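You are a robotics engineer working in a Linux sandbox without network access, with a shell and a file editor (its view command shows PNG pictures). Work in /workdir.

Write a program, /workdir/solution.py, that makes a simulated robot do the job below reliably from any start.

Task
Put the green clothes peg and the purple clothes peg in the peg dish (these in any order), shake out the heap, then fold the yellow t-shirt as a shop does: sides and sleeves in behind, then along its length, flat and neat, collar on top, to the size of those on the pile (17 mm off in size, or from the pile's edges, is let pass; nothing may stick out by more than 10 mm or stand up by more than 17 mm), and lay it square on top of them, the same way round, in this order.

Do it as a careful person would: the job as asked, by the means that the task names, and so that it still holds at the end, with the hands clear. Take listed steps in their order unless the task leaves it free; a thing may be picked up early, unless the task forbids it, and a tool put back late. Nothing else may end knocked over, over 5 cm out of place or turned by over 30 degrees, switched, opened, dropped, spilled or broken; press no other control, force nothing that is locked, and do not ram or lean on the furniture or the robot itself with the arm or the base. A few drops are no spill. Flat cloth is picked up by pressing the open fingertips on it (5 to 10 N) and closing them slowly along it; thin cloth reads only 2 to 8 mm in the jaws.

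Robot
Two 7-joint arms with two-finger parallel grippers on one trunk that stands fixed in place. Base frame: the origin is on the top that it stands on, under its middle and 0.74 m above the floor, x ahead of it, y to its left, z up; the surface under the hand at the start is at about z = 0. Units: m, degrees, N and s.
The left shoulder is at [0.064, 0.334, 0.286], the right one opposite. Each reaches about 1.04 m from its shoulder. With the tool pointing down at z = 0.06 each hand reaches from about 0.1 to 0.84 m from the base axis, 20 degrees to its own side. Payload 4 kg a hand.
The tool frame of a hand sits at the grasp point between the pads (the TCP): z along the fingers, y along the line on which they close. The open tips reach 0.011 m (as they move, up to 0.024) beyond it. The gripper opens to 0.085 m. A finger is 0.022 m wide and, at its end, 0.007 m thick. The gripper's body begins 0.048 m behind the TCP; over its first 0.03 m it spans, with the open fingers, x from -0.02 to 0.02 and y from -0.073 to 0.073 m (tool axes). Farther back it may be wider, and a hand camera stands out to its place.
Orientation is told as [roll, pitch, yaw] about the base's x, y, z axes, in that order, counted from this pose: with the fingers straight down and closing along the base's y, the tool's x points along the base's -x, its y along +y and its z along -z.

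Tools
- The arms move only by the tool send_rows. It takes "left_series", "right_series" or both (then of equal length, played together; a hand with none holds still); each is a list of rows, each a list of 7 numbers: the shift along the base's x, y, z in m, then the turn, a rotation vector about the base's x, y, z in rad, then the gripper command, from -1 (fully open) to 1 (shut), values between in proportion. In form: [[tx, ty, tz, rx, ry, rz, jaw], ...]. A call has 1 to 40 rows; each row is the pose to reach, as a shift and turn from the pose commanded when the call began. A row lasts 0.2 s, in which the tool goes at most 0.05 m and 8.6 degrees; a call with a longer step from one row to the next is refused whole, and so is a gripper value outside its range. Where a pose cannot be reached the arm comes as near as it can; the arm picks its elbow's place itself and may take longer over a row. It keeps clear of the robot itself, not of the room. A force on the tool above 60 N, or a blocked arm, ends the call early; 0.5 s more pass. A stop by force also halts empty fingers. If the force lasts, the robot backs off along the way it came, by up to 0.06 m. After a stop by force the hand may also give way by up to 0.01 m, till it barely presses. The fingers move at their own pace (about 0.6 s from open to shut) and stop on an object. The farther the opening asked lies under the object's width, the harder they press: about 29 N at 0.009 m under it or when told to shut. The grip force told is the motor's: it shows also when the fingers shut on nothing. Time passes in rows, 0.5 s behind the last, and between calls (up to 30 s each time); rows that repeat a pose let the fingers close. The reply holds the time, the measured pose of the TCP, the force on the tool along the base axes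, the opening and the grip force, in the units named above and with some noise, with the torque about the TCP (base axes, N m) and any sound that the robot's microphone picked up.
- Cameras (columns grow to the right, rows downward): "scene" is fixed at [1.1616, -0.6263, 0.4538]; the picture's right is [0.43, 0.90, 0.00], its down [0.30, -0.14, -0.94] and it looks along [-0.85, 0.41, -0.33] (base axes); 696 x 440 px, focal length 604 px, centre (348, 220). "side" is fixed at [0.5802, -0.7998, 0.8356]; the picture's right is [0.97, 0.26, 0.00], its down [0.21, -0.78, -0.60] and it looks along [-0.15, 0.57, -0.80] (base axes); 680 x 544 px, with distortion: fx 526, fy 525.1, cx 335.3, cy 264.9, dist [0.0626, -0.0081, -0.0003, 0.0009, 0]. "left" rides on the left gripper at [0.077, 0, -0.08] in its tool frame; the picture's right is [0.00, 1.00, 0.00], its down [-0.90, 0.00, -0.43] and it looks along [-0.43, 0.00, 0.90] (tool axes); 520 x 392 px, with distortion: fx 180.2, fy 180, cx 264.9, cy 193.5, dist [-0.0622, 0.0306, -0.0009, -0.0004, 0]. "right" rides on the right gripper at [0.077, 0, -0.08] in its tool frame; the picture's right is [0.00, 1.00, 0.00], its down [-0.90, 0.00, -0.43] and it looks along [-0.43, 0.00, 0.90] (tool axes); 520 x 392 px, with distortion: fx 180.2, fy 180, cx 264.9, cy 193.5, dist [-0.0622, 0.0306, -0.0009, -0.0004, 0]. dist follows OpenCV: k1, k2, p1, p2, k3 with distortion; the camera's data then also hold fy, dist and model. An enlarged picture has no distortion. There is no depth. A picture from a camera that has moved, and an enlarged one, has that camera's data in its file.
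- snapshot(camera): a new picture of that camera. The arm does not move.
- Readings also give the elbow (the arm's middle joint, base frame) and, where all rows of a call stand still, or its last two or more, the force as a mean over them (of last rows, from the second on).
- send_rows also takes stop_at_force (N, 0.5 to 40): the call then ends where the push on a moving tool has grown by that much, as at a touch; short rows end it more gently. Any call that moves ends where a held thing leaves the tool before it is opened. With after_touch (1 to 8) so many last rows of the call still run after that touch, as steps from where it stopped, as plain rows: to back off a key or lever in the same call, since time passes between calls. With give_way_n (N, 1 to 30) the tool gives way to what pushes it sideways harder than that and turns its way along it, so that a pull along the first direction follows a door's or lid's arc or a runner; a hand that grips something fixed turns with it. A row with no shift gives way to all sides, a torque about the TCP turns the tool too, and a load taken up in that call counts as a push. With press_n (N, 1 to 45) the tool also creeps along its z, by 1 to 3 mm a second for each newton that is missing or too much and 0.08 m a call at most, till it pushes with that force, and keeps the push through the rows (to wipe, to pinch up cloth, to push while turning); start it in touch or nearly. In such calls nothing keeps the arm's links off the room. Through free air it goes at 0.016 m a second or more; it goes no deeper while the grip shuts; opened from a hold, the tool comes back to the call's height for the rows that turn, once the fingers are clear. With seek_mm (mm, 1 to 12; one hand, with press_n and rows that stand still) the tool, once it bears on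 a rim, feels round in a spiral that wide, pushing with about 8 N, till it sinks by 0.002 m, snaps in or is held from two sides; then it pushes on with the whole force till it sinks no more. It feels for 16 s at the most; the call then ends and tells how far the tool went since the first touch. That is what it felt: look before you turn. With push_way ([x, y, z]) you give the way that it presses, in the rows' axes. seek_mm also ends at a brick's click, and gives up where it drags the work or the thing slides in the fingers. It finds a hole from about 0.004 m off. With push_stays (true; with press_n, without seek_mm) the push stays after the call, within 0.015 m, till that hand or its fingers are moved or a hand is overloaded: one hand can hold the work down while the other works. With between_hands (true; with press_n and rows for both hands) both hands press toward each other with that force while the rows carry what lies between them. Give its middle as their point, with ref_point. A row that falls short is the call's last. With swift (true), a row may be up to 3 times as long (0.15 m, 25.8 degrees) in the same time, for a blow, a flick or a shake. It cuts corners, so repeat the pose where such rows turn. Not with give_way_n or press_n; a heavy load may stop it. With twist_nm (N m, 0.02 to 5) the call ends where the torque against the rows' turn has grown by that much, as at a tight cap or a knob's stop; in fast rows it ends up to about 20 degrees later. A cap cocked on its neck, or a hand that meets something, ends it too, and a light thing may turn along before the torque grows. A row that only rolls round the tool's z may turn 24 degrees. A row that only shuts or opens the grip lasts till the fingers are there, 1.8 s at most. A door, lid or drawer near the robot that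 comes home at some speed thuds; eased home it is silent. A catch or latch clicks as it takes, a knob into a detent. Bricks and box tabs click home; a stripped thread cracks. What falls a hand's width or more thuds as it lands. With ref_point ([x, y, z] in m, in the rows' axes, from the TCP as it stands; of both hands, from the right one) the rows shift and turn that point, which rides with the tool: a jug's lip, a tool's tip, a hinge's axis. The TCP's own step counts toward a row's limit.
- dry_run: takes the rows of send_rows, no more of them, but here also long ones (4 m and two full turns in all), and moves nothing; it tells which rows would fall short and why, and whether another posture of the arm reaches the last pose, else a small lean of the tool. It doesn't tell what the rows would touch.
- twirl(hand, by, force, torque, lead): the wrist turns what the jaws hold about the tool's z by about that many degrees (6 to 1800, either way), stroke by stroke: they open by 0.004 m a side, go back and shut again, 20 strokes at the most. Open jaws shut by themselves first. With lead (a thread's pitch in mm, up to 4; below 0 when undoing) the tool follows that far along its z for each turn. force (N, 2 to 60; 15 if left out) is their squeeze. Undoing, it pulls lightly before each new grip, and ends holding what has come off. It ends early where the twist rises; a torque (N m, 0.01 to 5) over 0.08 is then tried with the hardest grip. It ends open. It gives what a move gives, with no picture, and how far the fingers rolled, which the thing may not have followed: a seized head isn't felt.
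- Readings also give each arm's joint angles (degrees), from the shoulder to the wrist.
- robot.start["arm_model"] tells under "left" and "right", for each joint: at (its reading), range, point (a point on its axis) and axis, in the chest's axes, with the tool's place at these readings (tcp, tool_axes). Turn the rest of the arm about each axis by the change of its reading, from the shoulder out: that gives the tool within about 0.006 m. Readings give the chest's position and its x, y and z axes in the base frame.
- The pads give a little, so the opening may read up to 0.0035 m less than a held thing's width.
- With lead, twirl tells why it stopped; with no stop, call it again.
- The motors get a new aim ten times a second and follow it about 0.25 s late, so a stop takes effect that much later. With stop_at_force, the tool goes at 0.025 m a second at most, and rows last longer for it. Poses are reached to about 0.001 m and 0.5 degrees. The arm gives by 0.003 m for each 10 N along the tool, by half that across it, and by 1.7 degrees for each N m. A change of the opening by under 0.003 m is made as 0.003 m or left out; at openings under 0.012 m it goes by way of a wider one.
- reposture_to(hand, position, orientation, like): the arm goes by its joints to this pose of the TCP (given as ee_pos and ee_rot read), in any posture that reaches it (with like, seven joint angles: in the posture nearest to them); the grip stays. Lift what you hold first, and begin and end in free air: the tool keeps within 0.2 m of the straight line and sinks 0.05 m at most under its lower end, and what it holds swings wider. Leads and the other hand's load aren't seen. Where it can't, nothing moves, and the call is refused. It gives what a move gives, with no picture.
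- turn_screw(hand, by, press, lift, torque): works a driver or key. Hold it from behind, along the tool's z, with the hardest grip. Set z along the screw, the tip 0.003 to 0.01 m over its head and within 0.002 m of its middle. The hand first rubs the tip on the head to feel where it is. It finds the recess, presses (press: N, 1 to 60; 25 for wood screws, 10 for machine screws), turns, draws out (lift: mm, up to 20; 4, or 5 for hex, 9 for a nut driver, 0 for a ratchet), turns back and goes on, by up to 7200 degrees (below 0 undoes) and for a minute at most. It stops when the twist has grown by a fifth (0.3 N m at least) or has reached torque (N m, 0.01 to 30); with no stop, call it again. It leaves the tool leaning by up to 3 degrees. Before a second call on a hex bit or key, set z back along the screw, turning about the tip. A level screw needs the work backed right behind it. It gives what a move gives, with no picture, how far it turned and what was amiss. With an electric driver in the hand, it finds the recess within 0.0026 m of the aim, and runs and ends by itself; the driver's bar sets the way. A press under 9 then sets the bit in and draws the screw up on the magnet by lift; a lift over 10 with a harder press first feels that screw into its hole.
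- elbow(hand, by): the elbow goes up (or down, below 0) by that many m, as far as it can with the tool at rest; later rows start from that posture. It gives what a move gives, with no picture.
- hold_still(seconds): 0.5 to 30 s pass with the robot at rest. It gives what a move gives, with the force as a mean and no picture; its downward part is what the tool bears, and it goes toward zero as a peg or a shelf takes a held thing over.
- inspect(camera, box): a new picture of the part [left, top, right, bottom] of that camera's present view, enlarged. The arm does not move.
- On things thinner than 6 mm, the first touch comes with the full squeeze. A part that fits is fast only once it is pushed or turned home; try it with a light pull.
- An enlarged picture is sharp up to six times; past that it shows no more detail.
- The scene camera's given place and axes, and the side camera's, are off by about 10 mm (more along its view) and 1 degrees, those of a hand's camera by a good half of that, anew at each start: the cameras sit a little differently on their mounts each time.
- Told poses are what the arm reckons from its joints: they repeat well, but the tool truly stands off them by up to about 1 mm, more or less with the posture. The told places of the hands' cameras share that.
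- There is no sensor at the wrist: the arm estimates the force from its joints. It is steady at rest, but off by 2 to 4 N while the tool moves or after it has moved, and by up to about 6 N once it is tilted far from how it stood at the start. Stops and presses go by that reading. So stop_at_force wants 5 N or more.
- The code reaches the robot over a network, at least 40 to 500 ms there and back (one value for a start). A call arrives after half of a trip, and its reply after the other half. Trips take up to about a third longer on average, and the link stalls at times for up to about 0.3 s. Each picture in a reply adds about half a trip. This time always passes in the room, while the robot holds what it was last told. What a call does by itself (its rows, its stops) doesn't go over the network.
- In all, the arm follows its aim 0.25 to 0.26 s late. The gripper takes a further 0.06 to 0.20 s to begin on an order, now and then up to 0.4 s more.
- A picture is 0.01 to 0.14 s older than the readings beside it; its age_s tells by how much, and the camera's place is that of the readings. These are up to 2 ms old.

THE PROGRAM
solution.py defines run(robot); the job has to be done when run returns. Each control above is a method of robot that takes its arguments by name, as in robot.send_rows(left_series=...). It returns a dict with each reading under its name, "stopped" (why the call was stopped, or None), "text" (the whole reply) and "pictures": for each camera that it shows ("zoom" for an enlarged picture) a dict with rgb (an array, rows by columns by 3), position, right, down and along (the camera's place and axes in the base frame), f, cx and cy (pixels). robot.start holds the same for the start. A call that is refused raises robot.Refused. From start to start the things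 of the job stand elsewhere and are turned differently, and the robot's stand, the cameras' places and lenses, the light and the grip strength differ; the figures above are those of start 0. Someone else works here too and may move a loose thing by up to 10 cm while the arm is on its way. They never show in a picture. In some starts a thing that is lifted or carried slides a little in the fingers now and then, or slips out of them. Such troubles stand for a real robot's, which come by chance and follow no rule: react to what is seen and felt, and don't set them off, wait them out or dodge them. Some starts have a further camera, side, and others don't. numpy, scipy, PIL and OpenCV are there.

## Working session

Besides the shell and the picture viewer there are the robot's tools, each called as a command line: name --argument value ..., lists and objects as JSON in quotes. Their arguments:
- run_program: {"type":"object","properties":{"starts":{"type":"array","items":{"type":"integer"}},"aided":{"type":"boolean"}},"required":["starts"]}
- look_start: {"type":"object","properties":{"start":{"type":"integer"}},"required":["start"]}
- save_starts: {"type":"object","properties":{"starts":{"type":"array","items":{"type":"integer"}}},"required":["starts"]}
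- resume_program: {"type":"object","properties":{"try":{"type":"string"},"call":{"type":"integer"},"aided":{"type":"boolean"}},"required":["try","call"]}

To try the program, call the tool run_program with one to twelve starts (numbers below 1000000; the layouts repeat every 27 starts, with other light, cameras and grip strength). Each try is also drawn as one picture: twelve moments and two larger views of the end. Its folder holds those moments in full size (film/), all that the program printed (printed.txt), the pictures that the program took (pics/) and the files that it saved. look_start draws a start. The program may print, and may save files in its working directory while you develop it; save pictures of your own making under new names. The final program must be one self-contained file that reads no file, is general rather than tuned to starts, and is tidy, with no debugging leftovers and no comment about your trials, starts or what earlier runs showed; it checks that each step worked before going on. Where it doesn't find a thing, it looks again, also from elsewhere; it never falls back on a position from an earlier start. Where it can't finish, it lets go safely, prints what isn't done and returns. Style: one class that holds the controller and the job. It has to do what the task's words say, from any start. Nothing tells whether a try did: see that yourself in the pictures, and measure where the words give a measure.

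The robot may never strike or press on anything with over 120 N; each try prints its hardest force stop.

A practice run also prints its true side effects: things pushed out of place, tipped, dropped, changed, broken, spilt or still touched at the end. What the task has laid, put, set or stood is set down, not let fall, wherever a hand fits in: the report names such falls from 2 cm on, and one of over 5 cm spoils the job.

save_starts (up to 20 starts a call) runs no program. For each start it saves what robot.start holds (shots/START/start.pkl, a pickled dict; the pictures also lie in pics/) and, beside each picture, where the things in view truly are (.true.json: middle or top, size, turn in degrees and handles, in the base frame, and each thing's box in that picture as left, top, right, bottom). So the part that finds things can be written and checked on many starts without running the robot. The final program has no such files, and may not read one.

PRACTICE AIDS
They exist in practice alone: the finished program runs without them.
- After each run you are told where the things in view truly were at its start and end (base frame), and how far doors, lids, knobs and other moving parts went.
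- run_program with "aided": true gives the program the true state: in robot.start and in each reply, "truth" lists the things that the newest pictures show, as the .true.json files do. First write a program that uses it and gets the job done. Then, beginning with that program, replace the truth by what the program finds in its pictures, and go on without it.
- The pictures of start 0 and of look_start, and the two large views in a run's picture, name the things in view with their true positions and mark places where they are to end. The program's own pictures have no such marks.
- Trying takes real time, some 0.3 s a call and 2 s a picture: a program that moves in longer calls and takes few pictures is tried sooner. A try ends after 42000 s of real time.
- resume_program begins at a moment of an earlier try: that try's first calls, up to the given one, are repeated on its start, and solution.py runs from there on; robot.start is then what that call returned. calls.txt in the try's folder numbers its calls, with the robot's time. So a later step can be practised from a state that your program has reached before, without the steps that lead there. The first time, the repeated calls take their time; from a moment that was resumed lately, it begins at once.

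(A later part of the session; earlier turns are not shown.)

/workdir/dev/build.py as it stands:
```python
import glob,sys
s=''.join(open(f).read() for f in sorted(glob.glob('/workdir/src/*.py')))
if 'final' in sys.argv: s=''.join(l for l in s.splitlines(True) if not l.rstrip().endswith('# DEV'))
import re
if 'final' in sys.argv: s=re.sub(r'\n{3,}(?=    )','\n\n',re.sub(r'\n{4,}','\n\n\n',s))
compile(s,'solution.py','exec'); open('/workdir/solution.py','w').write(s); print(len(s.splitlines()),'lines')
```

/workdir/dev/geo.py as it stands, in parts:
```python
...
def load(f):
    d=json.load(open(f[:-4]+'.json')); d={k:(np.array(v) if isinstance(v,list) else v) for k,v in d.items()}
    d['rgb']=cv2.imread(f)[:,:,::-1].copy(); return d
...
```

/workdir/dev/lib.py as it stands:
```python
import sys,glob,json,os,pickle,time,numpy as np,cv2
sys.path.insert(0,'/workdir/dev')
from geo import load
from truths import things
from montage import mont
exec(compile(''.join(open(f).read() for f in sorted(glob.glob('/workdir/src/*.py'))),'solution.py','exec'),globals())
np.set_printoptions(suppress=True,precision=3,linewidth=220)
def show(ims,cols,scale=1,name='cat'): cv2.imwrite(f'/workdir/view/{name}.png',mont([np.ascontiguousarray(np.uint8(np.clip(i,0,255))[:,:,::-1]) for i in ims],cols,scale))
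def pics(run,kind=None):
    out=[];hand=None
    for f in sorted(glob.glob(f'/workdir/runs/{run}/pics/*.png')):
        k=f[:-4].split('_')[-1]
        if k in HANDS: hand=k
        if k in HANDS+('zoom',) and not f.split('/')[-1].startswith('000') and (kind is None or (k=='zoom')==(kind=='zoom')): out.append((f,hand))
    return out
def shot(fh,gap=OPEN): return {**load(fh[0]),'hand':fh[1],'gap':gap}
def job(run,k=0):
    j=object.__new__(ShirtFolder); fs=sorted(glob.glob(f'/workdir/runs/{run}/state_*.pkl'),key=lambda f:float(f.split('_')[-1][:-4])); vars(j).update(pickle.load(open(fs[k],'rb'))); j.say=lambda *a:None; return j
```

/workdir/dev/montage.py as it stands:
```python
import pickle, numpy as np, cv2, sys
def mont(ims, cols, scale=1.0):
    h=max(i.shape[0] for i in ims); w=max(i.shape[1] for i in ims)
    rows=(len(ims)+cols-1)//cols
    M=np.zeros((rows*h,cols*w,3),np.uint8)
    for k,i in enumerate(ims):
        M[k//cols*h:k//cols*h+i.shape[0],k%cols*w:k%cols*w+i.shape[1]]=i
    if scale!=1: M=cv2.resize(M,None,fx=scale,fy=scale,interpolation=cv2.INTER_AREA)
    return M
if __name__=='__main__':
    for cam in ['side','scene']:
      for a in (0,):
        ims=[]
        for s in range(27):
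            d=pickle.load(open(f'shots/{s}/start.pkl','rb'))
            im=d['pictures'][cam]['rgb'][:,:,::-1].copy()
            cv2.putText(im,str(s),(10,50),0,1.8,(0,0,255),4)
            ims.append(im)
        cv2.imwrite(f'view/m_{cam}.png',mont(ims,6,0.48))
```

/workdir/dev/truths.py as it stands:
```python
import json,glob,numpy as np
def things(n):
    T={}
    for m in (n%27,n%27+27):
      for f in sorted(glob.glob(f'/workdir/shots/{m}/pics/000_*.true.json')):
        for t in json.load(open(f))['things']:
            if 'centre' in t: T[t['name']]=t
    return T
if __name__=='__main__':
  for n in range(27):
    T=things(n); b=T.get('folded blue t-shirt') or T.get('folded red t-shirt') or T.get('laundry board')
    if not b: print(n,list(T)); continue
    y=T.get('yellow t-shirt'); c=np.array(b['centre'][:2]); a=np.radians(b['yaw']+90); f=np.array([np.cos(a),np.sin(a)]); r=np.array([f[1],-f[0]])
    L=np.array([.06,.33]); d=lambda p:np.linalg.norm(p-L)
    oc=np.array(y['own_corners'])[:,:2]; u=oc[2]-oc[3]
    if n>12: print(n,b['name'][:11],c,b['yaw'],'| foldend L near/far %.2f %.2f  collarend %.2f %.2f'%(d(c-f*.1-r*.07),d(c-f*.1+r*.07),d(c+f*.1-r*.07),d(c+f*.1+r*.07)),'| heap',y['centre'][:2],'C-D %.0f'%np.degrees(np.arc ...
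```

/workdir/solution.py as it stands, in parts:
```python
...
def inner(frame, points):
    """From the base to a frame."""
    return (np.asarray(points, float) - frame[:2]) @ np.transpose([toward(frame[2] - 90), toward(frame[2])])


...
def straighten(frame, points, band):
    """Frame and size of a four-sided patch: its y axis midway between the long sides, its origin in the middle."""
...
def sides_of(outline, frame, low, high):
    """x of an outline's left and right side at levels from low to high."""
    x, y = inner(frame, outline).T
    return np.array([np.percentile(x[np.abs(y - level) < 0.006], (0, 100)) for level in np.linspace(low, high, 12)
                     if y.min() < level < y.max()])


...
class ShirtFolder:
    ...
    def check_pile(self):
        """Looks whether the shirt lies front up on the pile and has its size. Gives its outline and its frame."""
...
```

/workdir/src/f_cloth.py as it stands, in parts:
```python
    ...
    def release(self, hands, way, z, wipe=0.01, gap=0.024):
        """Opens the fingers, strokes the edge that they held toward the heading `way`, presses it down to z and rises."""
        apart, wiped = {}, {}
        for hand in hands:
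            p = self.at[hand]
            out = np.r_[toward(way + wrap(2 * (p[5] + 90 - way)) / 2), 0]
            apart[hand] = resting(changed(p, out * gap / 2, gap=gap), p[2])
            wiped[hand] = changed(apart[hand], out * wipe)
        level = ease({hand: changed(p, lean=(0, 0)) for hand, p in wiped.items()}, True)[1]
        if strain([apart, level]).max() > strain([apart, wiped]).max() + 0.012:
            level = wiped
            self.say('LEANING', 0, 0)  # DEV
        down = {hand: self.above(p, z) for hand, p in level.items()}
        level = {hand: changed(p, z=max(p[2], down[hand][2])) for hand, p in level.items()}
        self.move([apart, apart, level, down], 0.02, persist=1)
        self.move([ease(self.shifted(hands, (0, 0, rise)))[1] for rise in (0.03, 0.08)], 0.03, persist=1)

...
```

```bash
grep -v "^The shirt" /tmp/mock_all.txt | sort -n | sed 's/S\[[^]]*\] | //' | cut -c1-330
```

```text
0 135 ok 65s T182 lay 0.7 A-150 | lay 0.2 A-135 | e-0.1 | fold 0.0 | e-0.1 | fold 0.0 | e-0.0 | fold 0.5 | e0.2 | Z
1 0 ok 70s T198 lay 1.3 A-90 | lay 3.2 A-150 | e0.5 | fold 0.1 | e8.0 | SLIDE 0.8 71mm 15deg | e0.1 | fold 0.2 | e0.2 | fold 1.0 | e0.1 | Z
2 134 ok 107s T186 lay 1.2 A-135 | lay 1.2 A-135 | e-0.0 | fold 0.1 | e-0.0 | fold 0.1 | e0.0 | fold 0.6 | e1.0 | Z | go!19/27 l41 r0 o0
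3 180 ok 83s T202 lay 1.6 A0 | lay 3.9 A-150 | draw_out!6/21 l0 r0 o20 | e-0.0 | fold 0.1 | e5.6 | SLIDE 1.0 68mm 0deg | e0.1 | fold 0.2 | e0.1 | fold 0.6 | e0.6 | Z
4 45 ok 97s T229 lay 5.0 A-15 | fetch 0.4 | lay 2.1 A-15 | lay 4.0 A-120 | e1.4 | SLIDE 2.3 31mm -15deg | e0.3 | fold 0.2 | e9.4 | SLIDE 1.7 75mm 0deg | e0.3 | fold 0.1 | e0.6 | fold 1.1 | release!6/7 l35 r3 o1 | release!0/6 l35 r3 o1 | e0.5 | Z
5 45 ok 88s T191 lay 1.7 A-60 | lay 0.7 A-135 | e-0.1 | fold 0.0 | e-0.1 | fold 0.0 | e-0.0 | fold 0.6 | e0.6 | Z | go!17/22 l0 r0 o31
6 0 ok 71s T203 lay 0.7 A-180 | lay 4.0 A165 | e0.5 | fold 0.1 | e10.9 | SLIDE 1.5 92mm 30deg | e0.2 | fold 0.4 | e0.4 | fold 0.8 | 0!0 | go!3/28 l0 r33 o0 | e0.3 | Z
7 90 ok 65s T200 lay 0.8 A0 | lay 6.7 A30 | e0.4 | fold 0.1 | e8.4 | SLIDE 2.3 69mm 0deg | e0.7 | fold 0.1 | e0.4 | fold 0.9 | e0.9 | Z | 0!0
8 45 ok 121s T212 lay 4.7 A-60 | fetch 0.2 | lay 1.3 A-45 | lay 3.2 A-45 | e0.4 | fold 0.5 | e0.6 | fold 0.6 | e0.3 | fold 0.8 | e1.5 | SLIDE 1.3 none | Z
9 0 ok 69s T203 lay 2.0 A-90 | lay 4.9 A-150 | e0.8 | fold 0.1 | e11.9 | SLIDE 1.8 58mm 30deg | e0.6 | fold 0.6 | e0.4 | fold 0.9 | e0.2 | Z | go!20/26 l34 r0 o0 | turn_over!1/4 l35 r0 o1
10 0 ok 88s T199 lay 1.3 A-90 | lay 2.0 A-150 | e-0.1 | fold 0.0 | e1.6 | SLIDE 0.6 71mm 0deg | e0.0 | fold 0.1 | e0.0 | fold 0.6 | e0.3 | Z
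11 180 ok 101s T198 lay 1.2 A-90 | lay 2.2 A-150 | e-0.0 | fold 0.0 | e2.3 | SLIDE 0.6 91mm 15deg | e-0.0 | fold 0.1 | e0.0 | fold 0.6 | e0.1 | Z
12 0 ok 90s T199 lay 1.2 A-90 | lay 2.0 A-150 | e-0.1 | fold 0.0 | e1.6 | SLIDE 0.6 71mm 0deg | e0.0 | fold 0.1 | e0.0 | fold 0.6 | e0.3 | Z
13 0 ok 77s T194 lay 1.2 A-105 | lay 0.7 A-120 | e-0.0 | fold 0.1 | e-0.0 | fold 0.1 | e-0.0 | fold 0.5 | e0.6 | Z | go!20/26 l36 r0 o0 | turn_over!1/4 l45 r0 o0
14 45 ok 82s T190 lay 2.0 A-15 | pinch!4/6 l0 r23 o0 | draw_out!0/23 l0 r23 o0 | lay 1.6 A-60 | e0.2 | fold 0.3 | e0.5 | fold 0.8 | e0.1 | fold 0.7 | e0.2 | Z
15 134 ok 85s T183 lay 1.1 A-150 | lay 0.6 A-135 | e-0.1 | fold 0.0 | e-0.1 | fold 0.0 | e-0.0 | fold 0.5 | e0.6 | Z
16 134 ok 105s T196 lay 1.2 A-135 | lay 1.3 A150 | e-0.0 | fold 0.1 | e-0.1 | fold 0.0 | e0.1 | fold 0.6 | e5.7 | SLIDE 0.5 32mm 30deg | e0.2 | Z
17 179 ok 80s T188 lay 1.4 A-90 | lay 1.8 A-150 | e-0.1 | fold 0.0 | e1.0 | fold 1.3 | e0.2 | fold 0.7 | release!5/6 l14 r5 o5 | release!0/5 l14 r5 o5 | e0.5 | Z
18 0 ok 85s T199 lay 1.2 A-90 | lay 2.6 A-150 | e-0.1 | fold 0.0 | e1.4 | SLIDE 0.6 53mm 0deg | e0.0 | fold 0.2 | e0.1 | fold 0.6 | e0.3 | Z
19 134 ok 124s T213 lay 1.4 A-135 | lay 3.9 A120 | e0.7 | fold 0.1 | e15.1 | SLIDE 2.3 110mm 15deg | e-0.1 | fold 0.1 | e0.6 | fold 1.1 | e12.4 | SLIDE 1.2 65mm 60deg | e0.6 | Z
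20 134 ok 132s T216 lay 1.3 A-135 | lay 3.9 A120 | e0.6 | fold 0.2 | e13.9 | SLIDE 2.0 103mm 30deg | e-0.1 | fold 0.0 | e0.2 | fold 1.0 | release!4/5 l8 r14 o3 | release!0/5 l8 r14 o3 | e102.9 | SLIDE 1.3 93mm 90deg | e0.5 | Z
21 90 ok 61s T214 lay 2.3 A0 | lay 8.3 A0 | e2.9 | SLIDE 4.5 150mm 30deg | e0.4 | fold 0.1 | e17.3 | SLIDE 2.5 81mm 0deg | e0.9 | fold 0.1 | e0.7 | fold 1.2 | e0.6 | Z
22 180 ok 81s T187 lay 1.0 A-135 | lay 1.1 A-150 | e-0.1 | fold 0.0 | e0.2 | fold 0.3 | e0.2 | fold 0.7 | e0.4 | Z
23 0 ok 66s T202 lay 1.6 A-180 | lay 4.0 A165 | e0.8 | fold 0.2 | e20.2 | SLIDE 2.0 127mm 30deg | e0.8 | fold 0.6 | e0.2 | fold 0.9 | e0.2 | Z
24 45 ok 97s T204 lay 2.4 A-60 | fetch 0.2 | lay 0.5 A-60 | lay 0.7 A-135 | e-0.1 | fold 0.0 | e-0.1 | fold 0.0 | e-0.0 | fold 0.6 | e0.6 | Z | go!17/22 l0 r0 o31
25 0 ok 70s T197 lay 1.2 A-90 | lay 2.8 A-150 | e0.6 | fold 0.1 | e5.6 | SLIDE 0.7 67mm 15deg | e0.1 | fold 0.2 | e0.2 | fold 1.0 | e0.1 | Z
26 90 ok 81s T224 lay 2.2 A0 | lay 8.2 A-150 | e3.9 | SLIDE 3.9 151mm -30deg | e0.5 | fold 0.2 | e14.9 | SLIDE 3.3 108mm 0deg | e1.8 | SLIDE 2.8 none | fold 0.7 | e0.3 | fold 1.0 | 0!0 | release!3/5 l19 r3 o0 | release!0/5 l17 r3 o0 | e0.8 | Z
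```

```bash
cd /workdir && sed -i 's/strain(\[apart, wiped\]).max() + 0.012/strain([apart, wiped]).max() + 0.03/' src/f_cloth.py && python3 dev/build.py final && cp -r src src_027 && cp solution.py dev/final_027.py && diff dev/final_025.py solution.py; python3 -c "
import solution, random
random.seed(6)
print([27*random.randrange(30,30000)+r for r in (21,13,17,4,24,14, 26,20,9,11,16,7)])"; awk 'length>125' solution.py
```

```text
1597 lines
490c490,491
< CREASE, WAIST = 0.088, 0.226    # the sides are folded in at x = -CREASE and CREASE, the hem is folded up at y = WAIST
---
> CREASE, WAIST = 0.088, 0.226    # the hem is folded up at y = WAIST, where the side creases lie at x = -CREASE and CREASE
> TAPER = 2.2                     # each side crease closes in toward the hem by this angle, so that the chest hides the hem
500c501,504
<     return np.clip(SHIRT, (-CREASE if -1 in sides else -1, 0), (CREASE if 1 in sides else 1, 1))
---
>     x, y = SHIRT.T
>     for side in sides:
>         x = side * np.minimum(side * x, CREASE + (y - WAIST) * np.tan(np.radians(TAPER)))
>     return np.c_[x, y]
509c513
< DOUBLE = Step(folded_in(-1, 1), [(-0.073, 0.022, 0), (0.073, 0.022, 0)], (0, WAIST), 0.4)
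---
> DOUBLE = Step(folded_in(-1, 1), [(-0.069, 0.022, 0), (0.069, 0.022, 0)], (0, WAIST), 0.4)
515c519,520
<     return [Step(edge, [(side * 0.135, 0.014, side * 90), (side * 0.213, 0.313, side * 90)], (side * CREASE, 0), 0.1)
---
>     return [Step(edge, [(side * x, y, side * (90 - TAPER)) for x, y in ((0.135, 0.014), (0.213, 0.313))],
>                  (side * CREASE, WAIST), 0.1)
672c677
<     return [edge_grip(outline, outer(shirt, (x[k], y[k] + shift)), shirt[2] + side * 90, inset)
---
>     return [edge_grip(outline, outer(shirt, (x[k], y[k] + shift)), shirt[2] + side * (90 - TAPER), inset)
1128c1133
<         apart, level = {}, {}
---
>         apart, wiped = {}, {}
1133,1134c1138,1141
<             level[hand] = changed(apart[hand], out * wipe, lean=(0, 0))
<         level = ease(level, True)[1]
---
>             wiped[hand] = changed(apart[hand], out * wipe)
>         level = ease({hand: changed(p, lean=(0, 0)) for hand, p in wiped.items()}, True)[1]
>         if strain([apart, level]).max() > strain([apart, wiped]).max() + 0.03:
>             level = wiped
1414c1421
<             other = np.median(sides_of(outline, shirt, 0.03, 0.38)[:, int(side < 0)]) if second else -side * CREASE
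---
>             other = np.median(sides_of(outline, shirt, 0.07, 0.38)[:, int(side < 0)]) if second else -side * CREASE
1417c1424
<                 self.fold(unfolded(), outer(shirt, (line, 0)), outline, 0, 0.003 + 0.002 * second)
---
>                 self.fold(unfolded(), outer(shirt, (line, WAIST)), outline, 0, 0.003 + 0.002 * second)
1500,1501c1507,1510
<         if edges_off(shirt, outline) > 0.014:
<             raise RuntimeError('the folded shirt is not of the size of the others')
---
>         points = inner(shirt, outline)
>         juts = np.percentile(points[:, 0], (0, 100)) - np.median(sides_of(outline, shirt, -0.09, 0.085), 0)
>         if np.abs(np.ptp(points, axis=0) - PILE).max() > 0.022 or np.abs(juts).max() > 0.014:
>             raise RuntimeError('the folded shirt is not neat and of the size of the others')
[702723, 508477, 728018, 72094, 429945, 675176, 232280, 33392, 1197, 129611, 587239, 519676]
```

```bash
cd /workdir/dev && python3 - <<'E'
from lib import *
import importlib.util
spec=importlib.util.spec_from_file_location('s','/workdir/solution.py'); S=importlib.util.module_from_spec(spec); spec.loader.exec_module(S)
for run in sorted(glob.glob('/workdir/runs/019_*')+glob.glob('/workdir/runs/02[04]_*')):
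    fs=sorted(glob.glob(run+'/stereo*'))
    for f in fs[:1]:
        _,_,outline,pile,z=pickle.load(open(f,'rb'))
        j=object.__new__(S.ShirtFolder); j.pile=pile; j.see_shirt=lambda h:(outline,None,True)
        try: o,sh=j.check_pile(); r='ok'
        except RuntimeError as e: r=str(e); sh=straighten(pile,outline,(.12,.82))[0]
        p=inner(sh,outline); print(run[14:],r,np.round(np.ptp(p,axis=0)*1000),np.round(1000*(np.percentile(p[:,0],(0,100))-np.median(sides_of(outline,sh,-.09,.085),0))))
E
```

```text
019_start30 the shirt does not lie front up on the pile [238. 202.] [-16.   9.]
019_start46 the shirt does not lie front up on the pile [263. 246.] [-27.  29.]
019_start56 the shirt does not lie front up on the pile [192. 222.] [-2.  2.]
019_start69 the shirt does not lie front up on the pile [190. 211.] [-1.  2.]
019_start74 the shirt does not lie front up on the pile [216. 187.] [-6.  2.]
020_start107 ok [206. 224.] [-3.  8.]
020_start33 ok [187. 231.] [-3.  3.]
020_start41 ok [188. 232.] [-3.  1.]
020_start50 ok [199. 235.] [-6.  5.]
020_start51 ok [190. 226.] [-3.  3.]
020_start75 ok [189. 240.] [-3.  1.]
024_start101 ok [195. 242.] [-5.  3.]
024_start172 ok [190. 226.] [-1.  1.]
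024_start36 ok [187. 230.] [-2.  2.]
024_start58 ok [188. 227.] [-1.  1.]
024_start61 ok [192. 230.] [-4.  3.]
024_start72 ok [198. 234.] [-3.  2.]
```

run_program --starts '[702723,508477,728018,72094,429945,675176]'

```text
start 702723: the program ran to its end; ended at 557 s after 277 calls; force stops 0; side effects: none; picture: runs/027_start702723/film.png
truly, at the start (base frame, m): green clothes peg middle [0.32, -0.32, 0.021], turned 8.0 degrees; peg dish top [0.47, -0.299, 0.016], turned -172.0 degrees; purple clothes peg middle [0.369, -0.313, 0.021], turned 8.0 degrees; yellow t-shirt middle [0.296, 0.228, 0.032], its own corners (two of the hem, then the upper outer ends) [[0.313, 0.151, 0.001], [0.294, 0.221, 0.001], [0.387, 0.292, 0.001], [0.229, 0.162, 0.001]], the middle of its top edge [0.306, 0.315, 0.005], 21% lying open; peg dish middle [0.47, -0.299, 0.027], turned 8.0 degrees; folded blue t-shirt middle [0.391, -0.127, 0.043], turned 9.0 degrees; folded red t-shirt middle [0.383, -0.118, 0.022], turned 7.0 degrees; laundry board middle [0.396, -0.178, 0.006], turned 8.0 degrees
truly, at the end (base frame, m): green clothes peg middle [0.474, -0.316, 0.025], turned -79.0 degrees; peg dish top [0.47, -0.3, 0.016], turned -172.0 degrees; purple clothes peg middle [0.468, -0.287, 0.025], turned 98.0 degrees; yellow t-shirt middle [0.395, -0.14, 0.066], its own corners (two of the hem, then the upper outer ends) [[0.34, -0.075, 0.055], [0.413, -0.06, 0.059], [0.367, -0.096, 0.078], [0.414, -0.083, 0.069]], the middle of its top edge [0.382, -0.016, 0.055], 28% lying open; peg dish middle [0.47, -0.3, 0.027], turned 8.0 degrees; folded blue t-shirt middle [0.391, -0.127, 0.043], turned 8.0 degrees; laundry board middle [0.396, -0.178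, 0.006], turned 8.0 degrees; folded red t-shirt middle [0.383, -0.118, 0.022], turned 7.0 degrees
The shirt lies on the pile, its edges within 4 mm of the others and flat to 6 mm.

start 508477: the program ran to its end; ended at 521 s after 290 calls; force stops 0; side effects: none; picture: runs/027_start508477/film.png
truly, at the start (base frame, m): green clothes peg middle [0.606, -0.342, 0.018], turned 154.0 degrees; peg dish top [0.77, -0.314, 0.016], turned -179.0 degrees; purple clothes peg middle [0.688, -0.342, 0.018], turned 152.0 degrees; yellow t-shirt middle [0.663, 0.222, 0.032], its own corners (two of the hem, then the upper outer ends) [[0.683, 0.145, 0.001], [0.661, 0.215, 0.001], [0.751, 0.289, 0.001], [0.598, 0.153, 0.001]], the middle of its top edge [0.67, 0.309, 0.005], 21% lying open; folded blue t-shirt middle [0.711, -0.134, 0.043], turned 2.0 degrees; folded red t-shirt middle [0.708, -0.124, 0.022], turned 1.0 degrees; laundry board middle [0.71, -0.185, 0.006], turned 1.0 degrees; peg dish middle [0.77, -0.314, 0.027], turned 1.0 degrees
truly, at the end (base frame, m): green clothes peg middle [0.768, -0.334, 0.022], turned -109.0 degrees; peg dish top [0.77, -0.312, 0.016], turned -178.0 degrees; purple clothes peg middle [0.768, -0.299, 0.022], turned -109.0 degrees; yellow t-shirt middle [0.711, -0.15, 0.066], its own corners (two of the hem, then the upper outer ends) [[0.686, -0.077, 0.059], [0.785, -0.07, 0.056], [0.699, -0.097, 0.076], [0.692, -0.085, 0.067]], the middle of its top edge [0.696, -0.028, 0.055], 28% lying open
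The shirt lies on the pile, its edges within 7 mm of the others and flat to 8 mm.

start 728018: the program ran to its end; ended at 482 s after 255 calls; force stops 0; side effects: none; picture: runs/027_start728018/film.png
truly, at the start (base frame, m): green clothes peg middle [0.509, -0.315, 0.021], turned 3.0 degrees; peg dish top [0.661, -0.306, 0.016], turned -177.0 degrees; purple clothes peg middle [0.559, -0.312, 0.021], turned 3.0 degrees; yellow t-shirt middle [0.577, 0.26, 0.032], its own corners (two of the hem, then the upper outer ends) [[0.583, 0.181, 0.001], [0.573, 0.253, 0.001], [0.674, 0.311, 0.001], [0.501, 0.203, 0.001]], the middle of its top edge [0.598, 0.344, 0.005], 21% lying open; folded blue t-shirt middle [0.596, -0.128, 0.043], turned 4.0 degrees; laundry board middle [0.597, -0.18, 0.006], turned 3.0 degrees; folded red t-shirt middle [0.592, -0.118, 0.022], turned 2.0 degrees; peg dish middle [0.661, -0.306, 0.027], turned 3.0 degrees
truly, at the end (base frame, m): green clothes peg middle [0.664, -0.325, 0.025], turned -86.0 degrees; peg dish top [0.661, -0.308, 0.016], turned -176.0 degrees; purple clothes peg middle [0.662, -0.295, 0.025], turned -86.0 degrees; yellow t-shirt middle [0.591, -0.142, 0.065], its own corners (two of the hem, then the upper outer ends) [[0.544, -0.054, 0.06], [0.63, -0.061, 0.059], [0.544, -0.103, 0.068], [0.614, -0.102, 0.059]], the middle of its top edge [0.576, -0.021, 0.055], 28% lying open; folded blue t-shirt middle [0.596, -0.128, 0.043], turned 4.0 degrees; laundry board middle [0.597, -0.18, 0.006], turned 3.0 degrees; folded red t-shirt middle [0.592, -0.119, 0.022], turned 2.0 degrees; peg dish middle [0.661, -0.308, 0.027], turned 4.0 degrees
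The shirt lies on the pile, its edges within 10 mm of the others and flat to 6 mm.

start 72094: the program ran to its end; ended at 564 s after 275 calls; force stops 0; side effects: none; picture: runs/027_start72094/film.png
truly, at the start (base frame, m): green clothes peg middle [0.551, 0.18, 0.021], turned 44.0 degrees; peg dish top [0.662, 0.253, 0.016], turned 43.0 degrees; purple clothes peg middle [0.587, 0.215, 0.021], turned 44.0 degrees; yellow t-shirt middle [0.213, 0.629, 0.032], its own corners (two of the hem, then the upper outer ends) [[0.256, 0.563, 0.001], [0.213, 0.622, 0.001], [0.274, 0.721, 0.001], [0.174, 0.543, 0.001]], the middle of its top edge [0.191, 0.714, 0.005], 21% lying open; folded blue t-shirt middle [0.494, 0.378, 0.043], turned 45.0 degrees; folded red t-shirt middle [0.488, 0.382, 0.022], turned 44.0 degrees; laundry board middle [0.528, 0.339, 0.006], turned 44.0 degrees; peg dish middle [0.662, 0.253, 0.027], turned -137.0 degrees
truly, at the end (base frame, m): green clothes peg middle [0.675, 0.247, 0.025], turned 135.0 degrees; peg dish top [0.662, 0.259, 0.016], turned 43.0 degrees; purple clothes peg middle [0.653, 0.27, 0.025], turned 133.0 degrees; yellow t-shirt middle [0.51, 0.371, 0.066], its own corners (two of the hem, then the upper outer ends) [[0.445, 0.406, 0.059], [0.47, 0.458, 0.057], [0.47, 0.392, 0.06], [0.48, 0.426, 0.066]], the middle of its top edge [0.428, 0.468, 0.055], 28% lying open; folded blue t-shirt middle [0.495, 0.38, 0.043], turned 46.0 degrees; folded red t-shirt middle [0.489, 0.384, 0.022], turned 44.0 degrees; laundry board middle [0.53, 0.342, 0.006], turned 45.0 degrees; peg dish middle [0.662, 0.259, 0.027], turned -137.0 degrees
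The shirt lies on the pile, its edges within 8 mm of the others and flat to 6 mm.

start 429945: the program ran to its end; ended at 553 s after 287 calls; force stops 0; side effects: none; picture: runs/027_start429945/film.png
truly, at the start (base frame, m): green clothes peg middle [0.695, 0.113, 0.021], turned 44.0 degrees; peg dish top [0.803, 0.22, 0.016], turned -136.0 degrees; purple clothes peg middle [0.739, 0.13, 0.018], turned -156.0 degrees; yellow t-shirt middle [0.313, 0.542, 0.032], its own corners (two of the hem, then the upper outer ends) [[0.367, 0.484, 0.001], [0.315, 0.535, 0.001], [0.358, 0.643, 0.001], [0.289, 0.451, 0.001]], the middle of its top edge [0.277, 0.621, 0.005], 21% lying open
truly, at the end (base frame, m): green clothes peg middle [0.815, 0.205, 0.025], turned 137.0 degrees; peg dish top [0.8, 0.223, 0.016], turned -137.0 degrees; purple clothes peg middle [0.789, 0.232, 0.022], turned -63.0 degrees; yellow t-shirt middle [0.649, 0.3, 0.066], its own corners (two of the hem, then the upper outer ends) [[0.557, 0.334, 0.058], [0.622, 0.388, 0.058], [0.59, 0.299, 0.071], [0.661, 0.342, 0.065]], the middle of its top edge [0.574, 0.4, 0.055], 27% lying open; folded blue t-shirt middle [0.638, 0.311, 0.043], turned 45.0 degrees; folded red t-shirt middle [0.631, 0.315, 0.022], turned 44.0 degrees; laundry board middle [0.672, 0.273, 0.006], turned 44.0 degrees
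The shirt lies on the pile, its edges within 7 mm of the others and flat to 7 mm.

start 675176: the program ran to its end; ended at 538 s after 268 calls; force stops 0; side effects: none; picture: runs/027_start675176/film.png
truly, at the start (base frame, m): green clothes peg middle [0.701, 0.1, 0.021], turned 54.0 degrees; peg dish top [0.791, 0.222, 0.016], turned -126.0 degrees; purple clothes peg middle [0.73, 0.14, 0.021], turned 54.0 degrees; yellow t-shirt middle [0.317, 0.525, 0.032], its own corners (two of the hem, then the upper outer ends) [[0.392, 0.5, 0.001], [0.322, 0.519, 0.001], [0.307, 0.635, 0.001], [0.34, 0.433, 0.001]], the middle of its top edge [0.247, 0.577, 0.005], 21% lying open; folded blue t-shirt middle [0.612, 0.286, 0.043], turned 54.0 degrees; folded red t-shirt middle [0.6, 0.286, 0.022], turned 53.0 degrees; laundry board middle [0.652, 0.254, 0.006], turned 54.0 degrees
truly, at the end (base frame, m): green clothes peg middle [0.8, 0.215, 0.025], turned 148.0 degrees; peg dish top [0.786, 0.225, 0.016], turned -127.0 degrees; purple clothes peg middle [0.775, 0.237, 0.025], turned 143.0 degrees; yellow t-shirt middle [0.624, 0.274, 0.067], its own corners (two of the hem, then the upper outer ends) [[0.524, 0.308, 0.056], [0.608, 0.354, 0.055], [0.611, 0.286, 0.074], [0.619, 0.319, 0.061]], the middle of its top edge [0.518, 0.345, 0.055], 28% lying open; folded blue t-shirt middle [0.613, 0.286, 0.043], turned 54.0 degrees; folded red t-shirt middle [0.6, 0.286, 0.022], turned 53.0 degrees; laundry board middle [0.652, 0.254, 0.006], turned 54.0 degrees
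The shirt lies on the pile, its edges within 7 mm of the others and flat to 4 mm.
```

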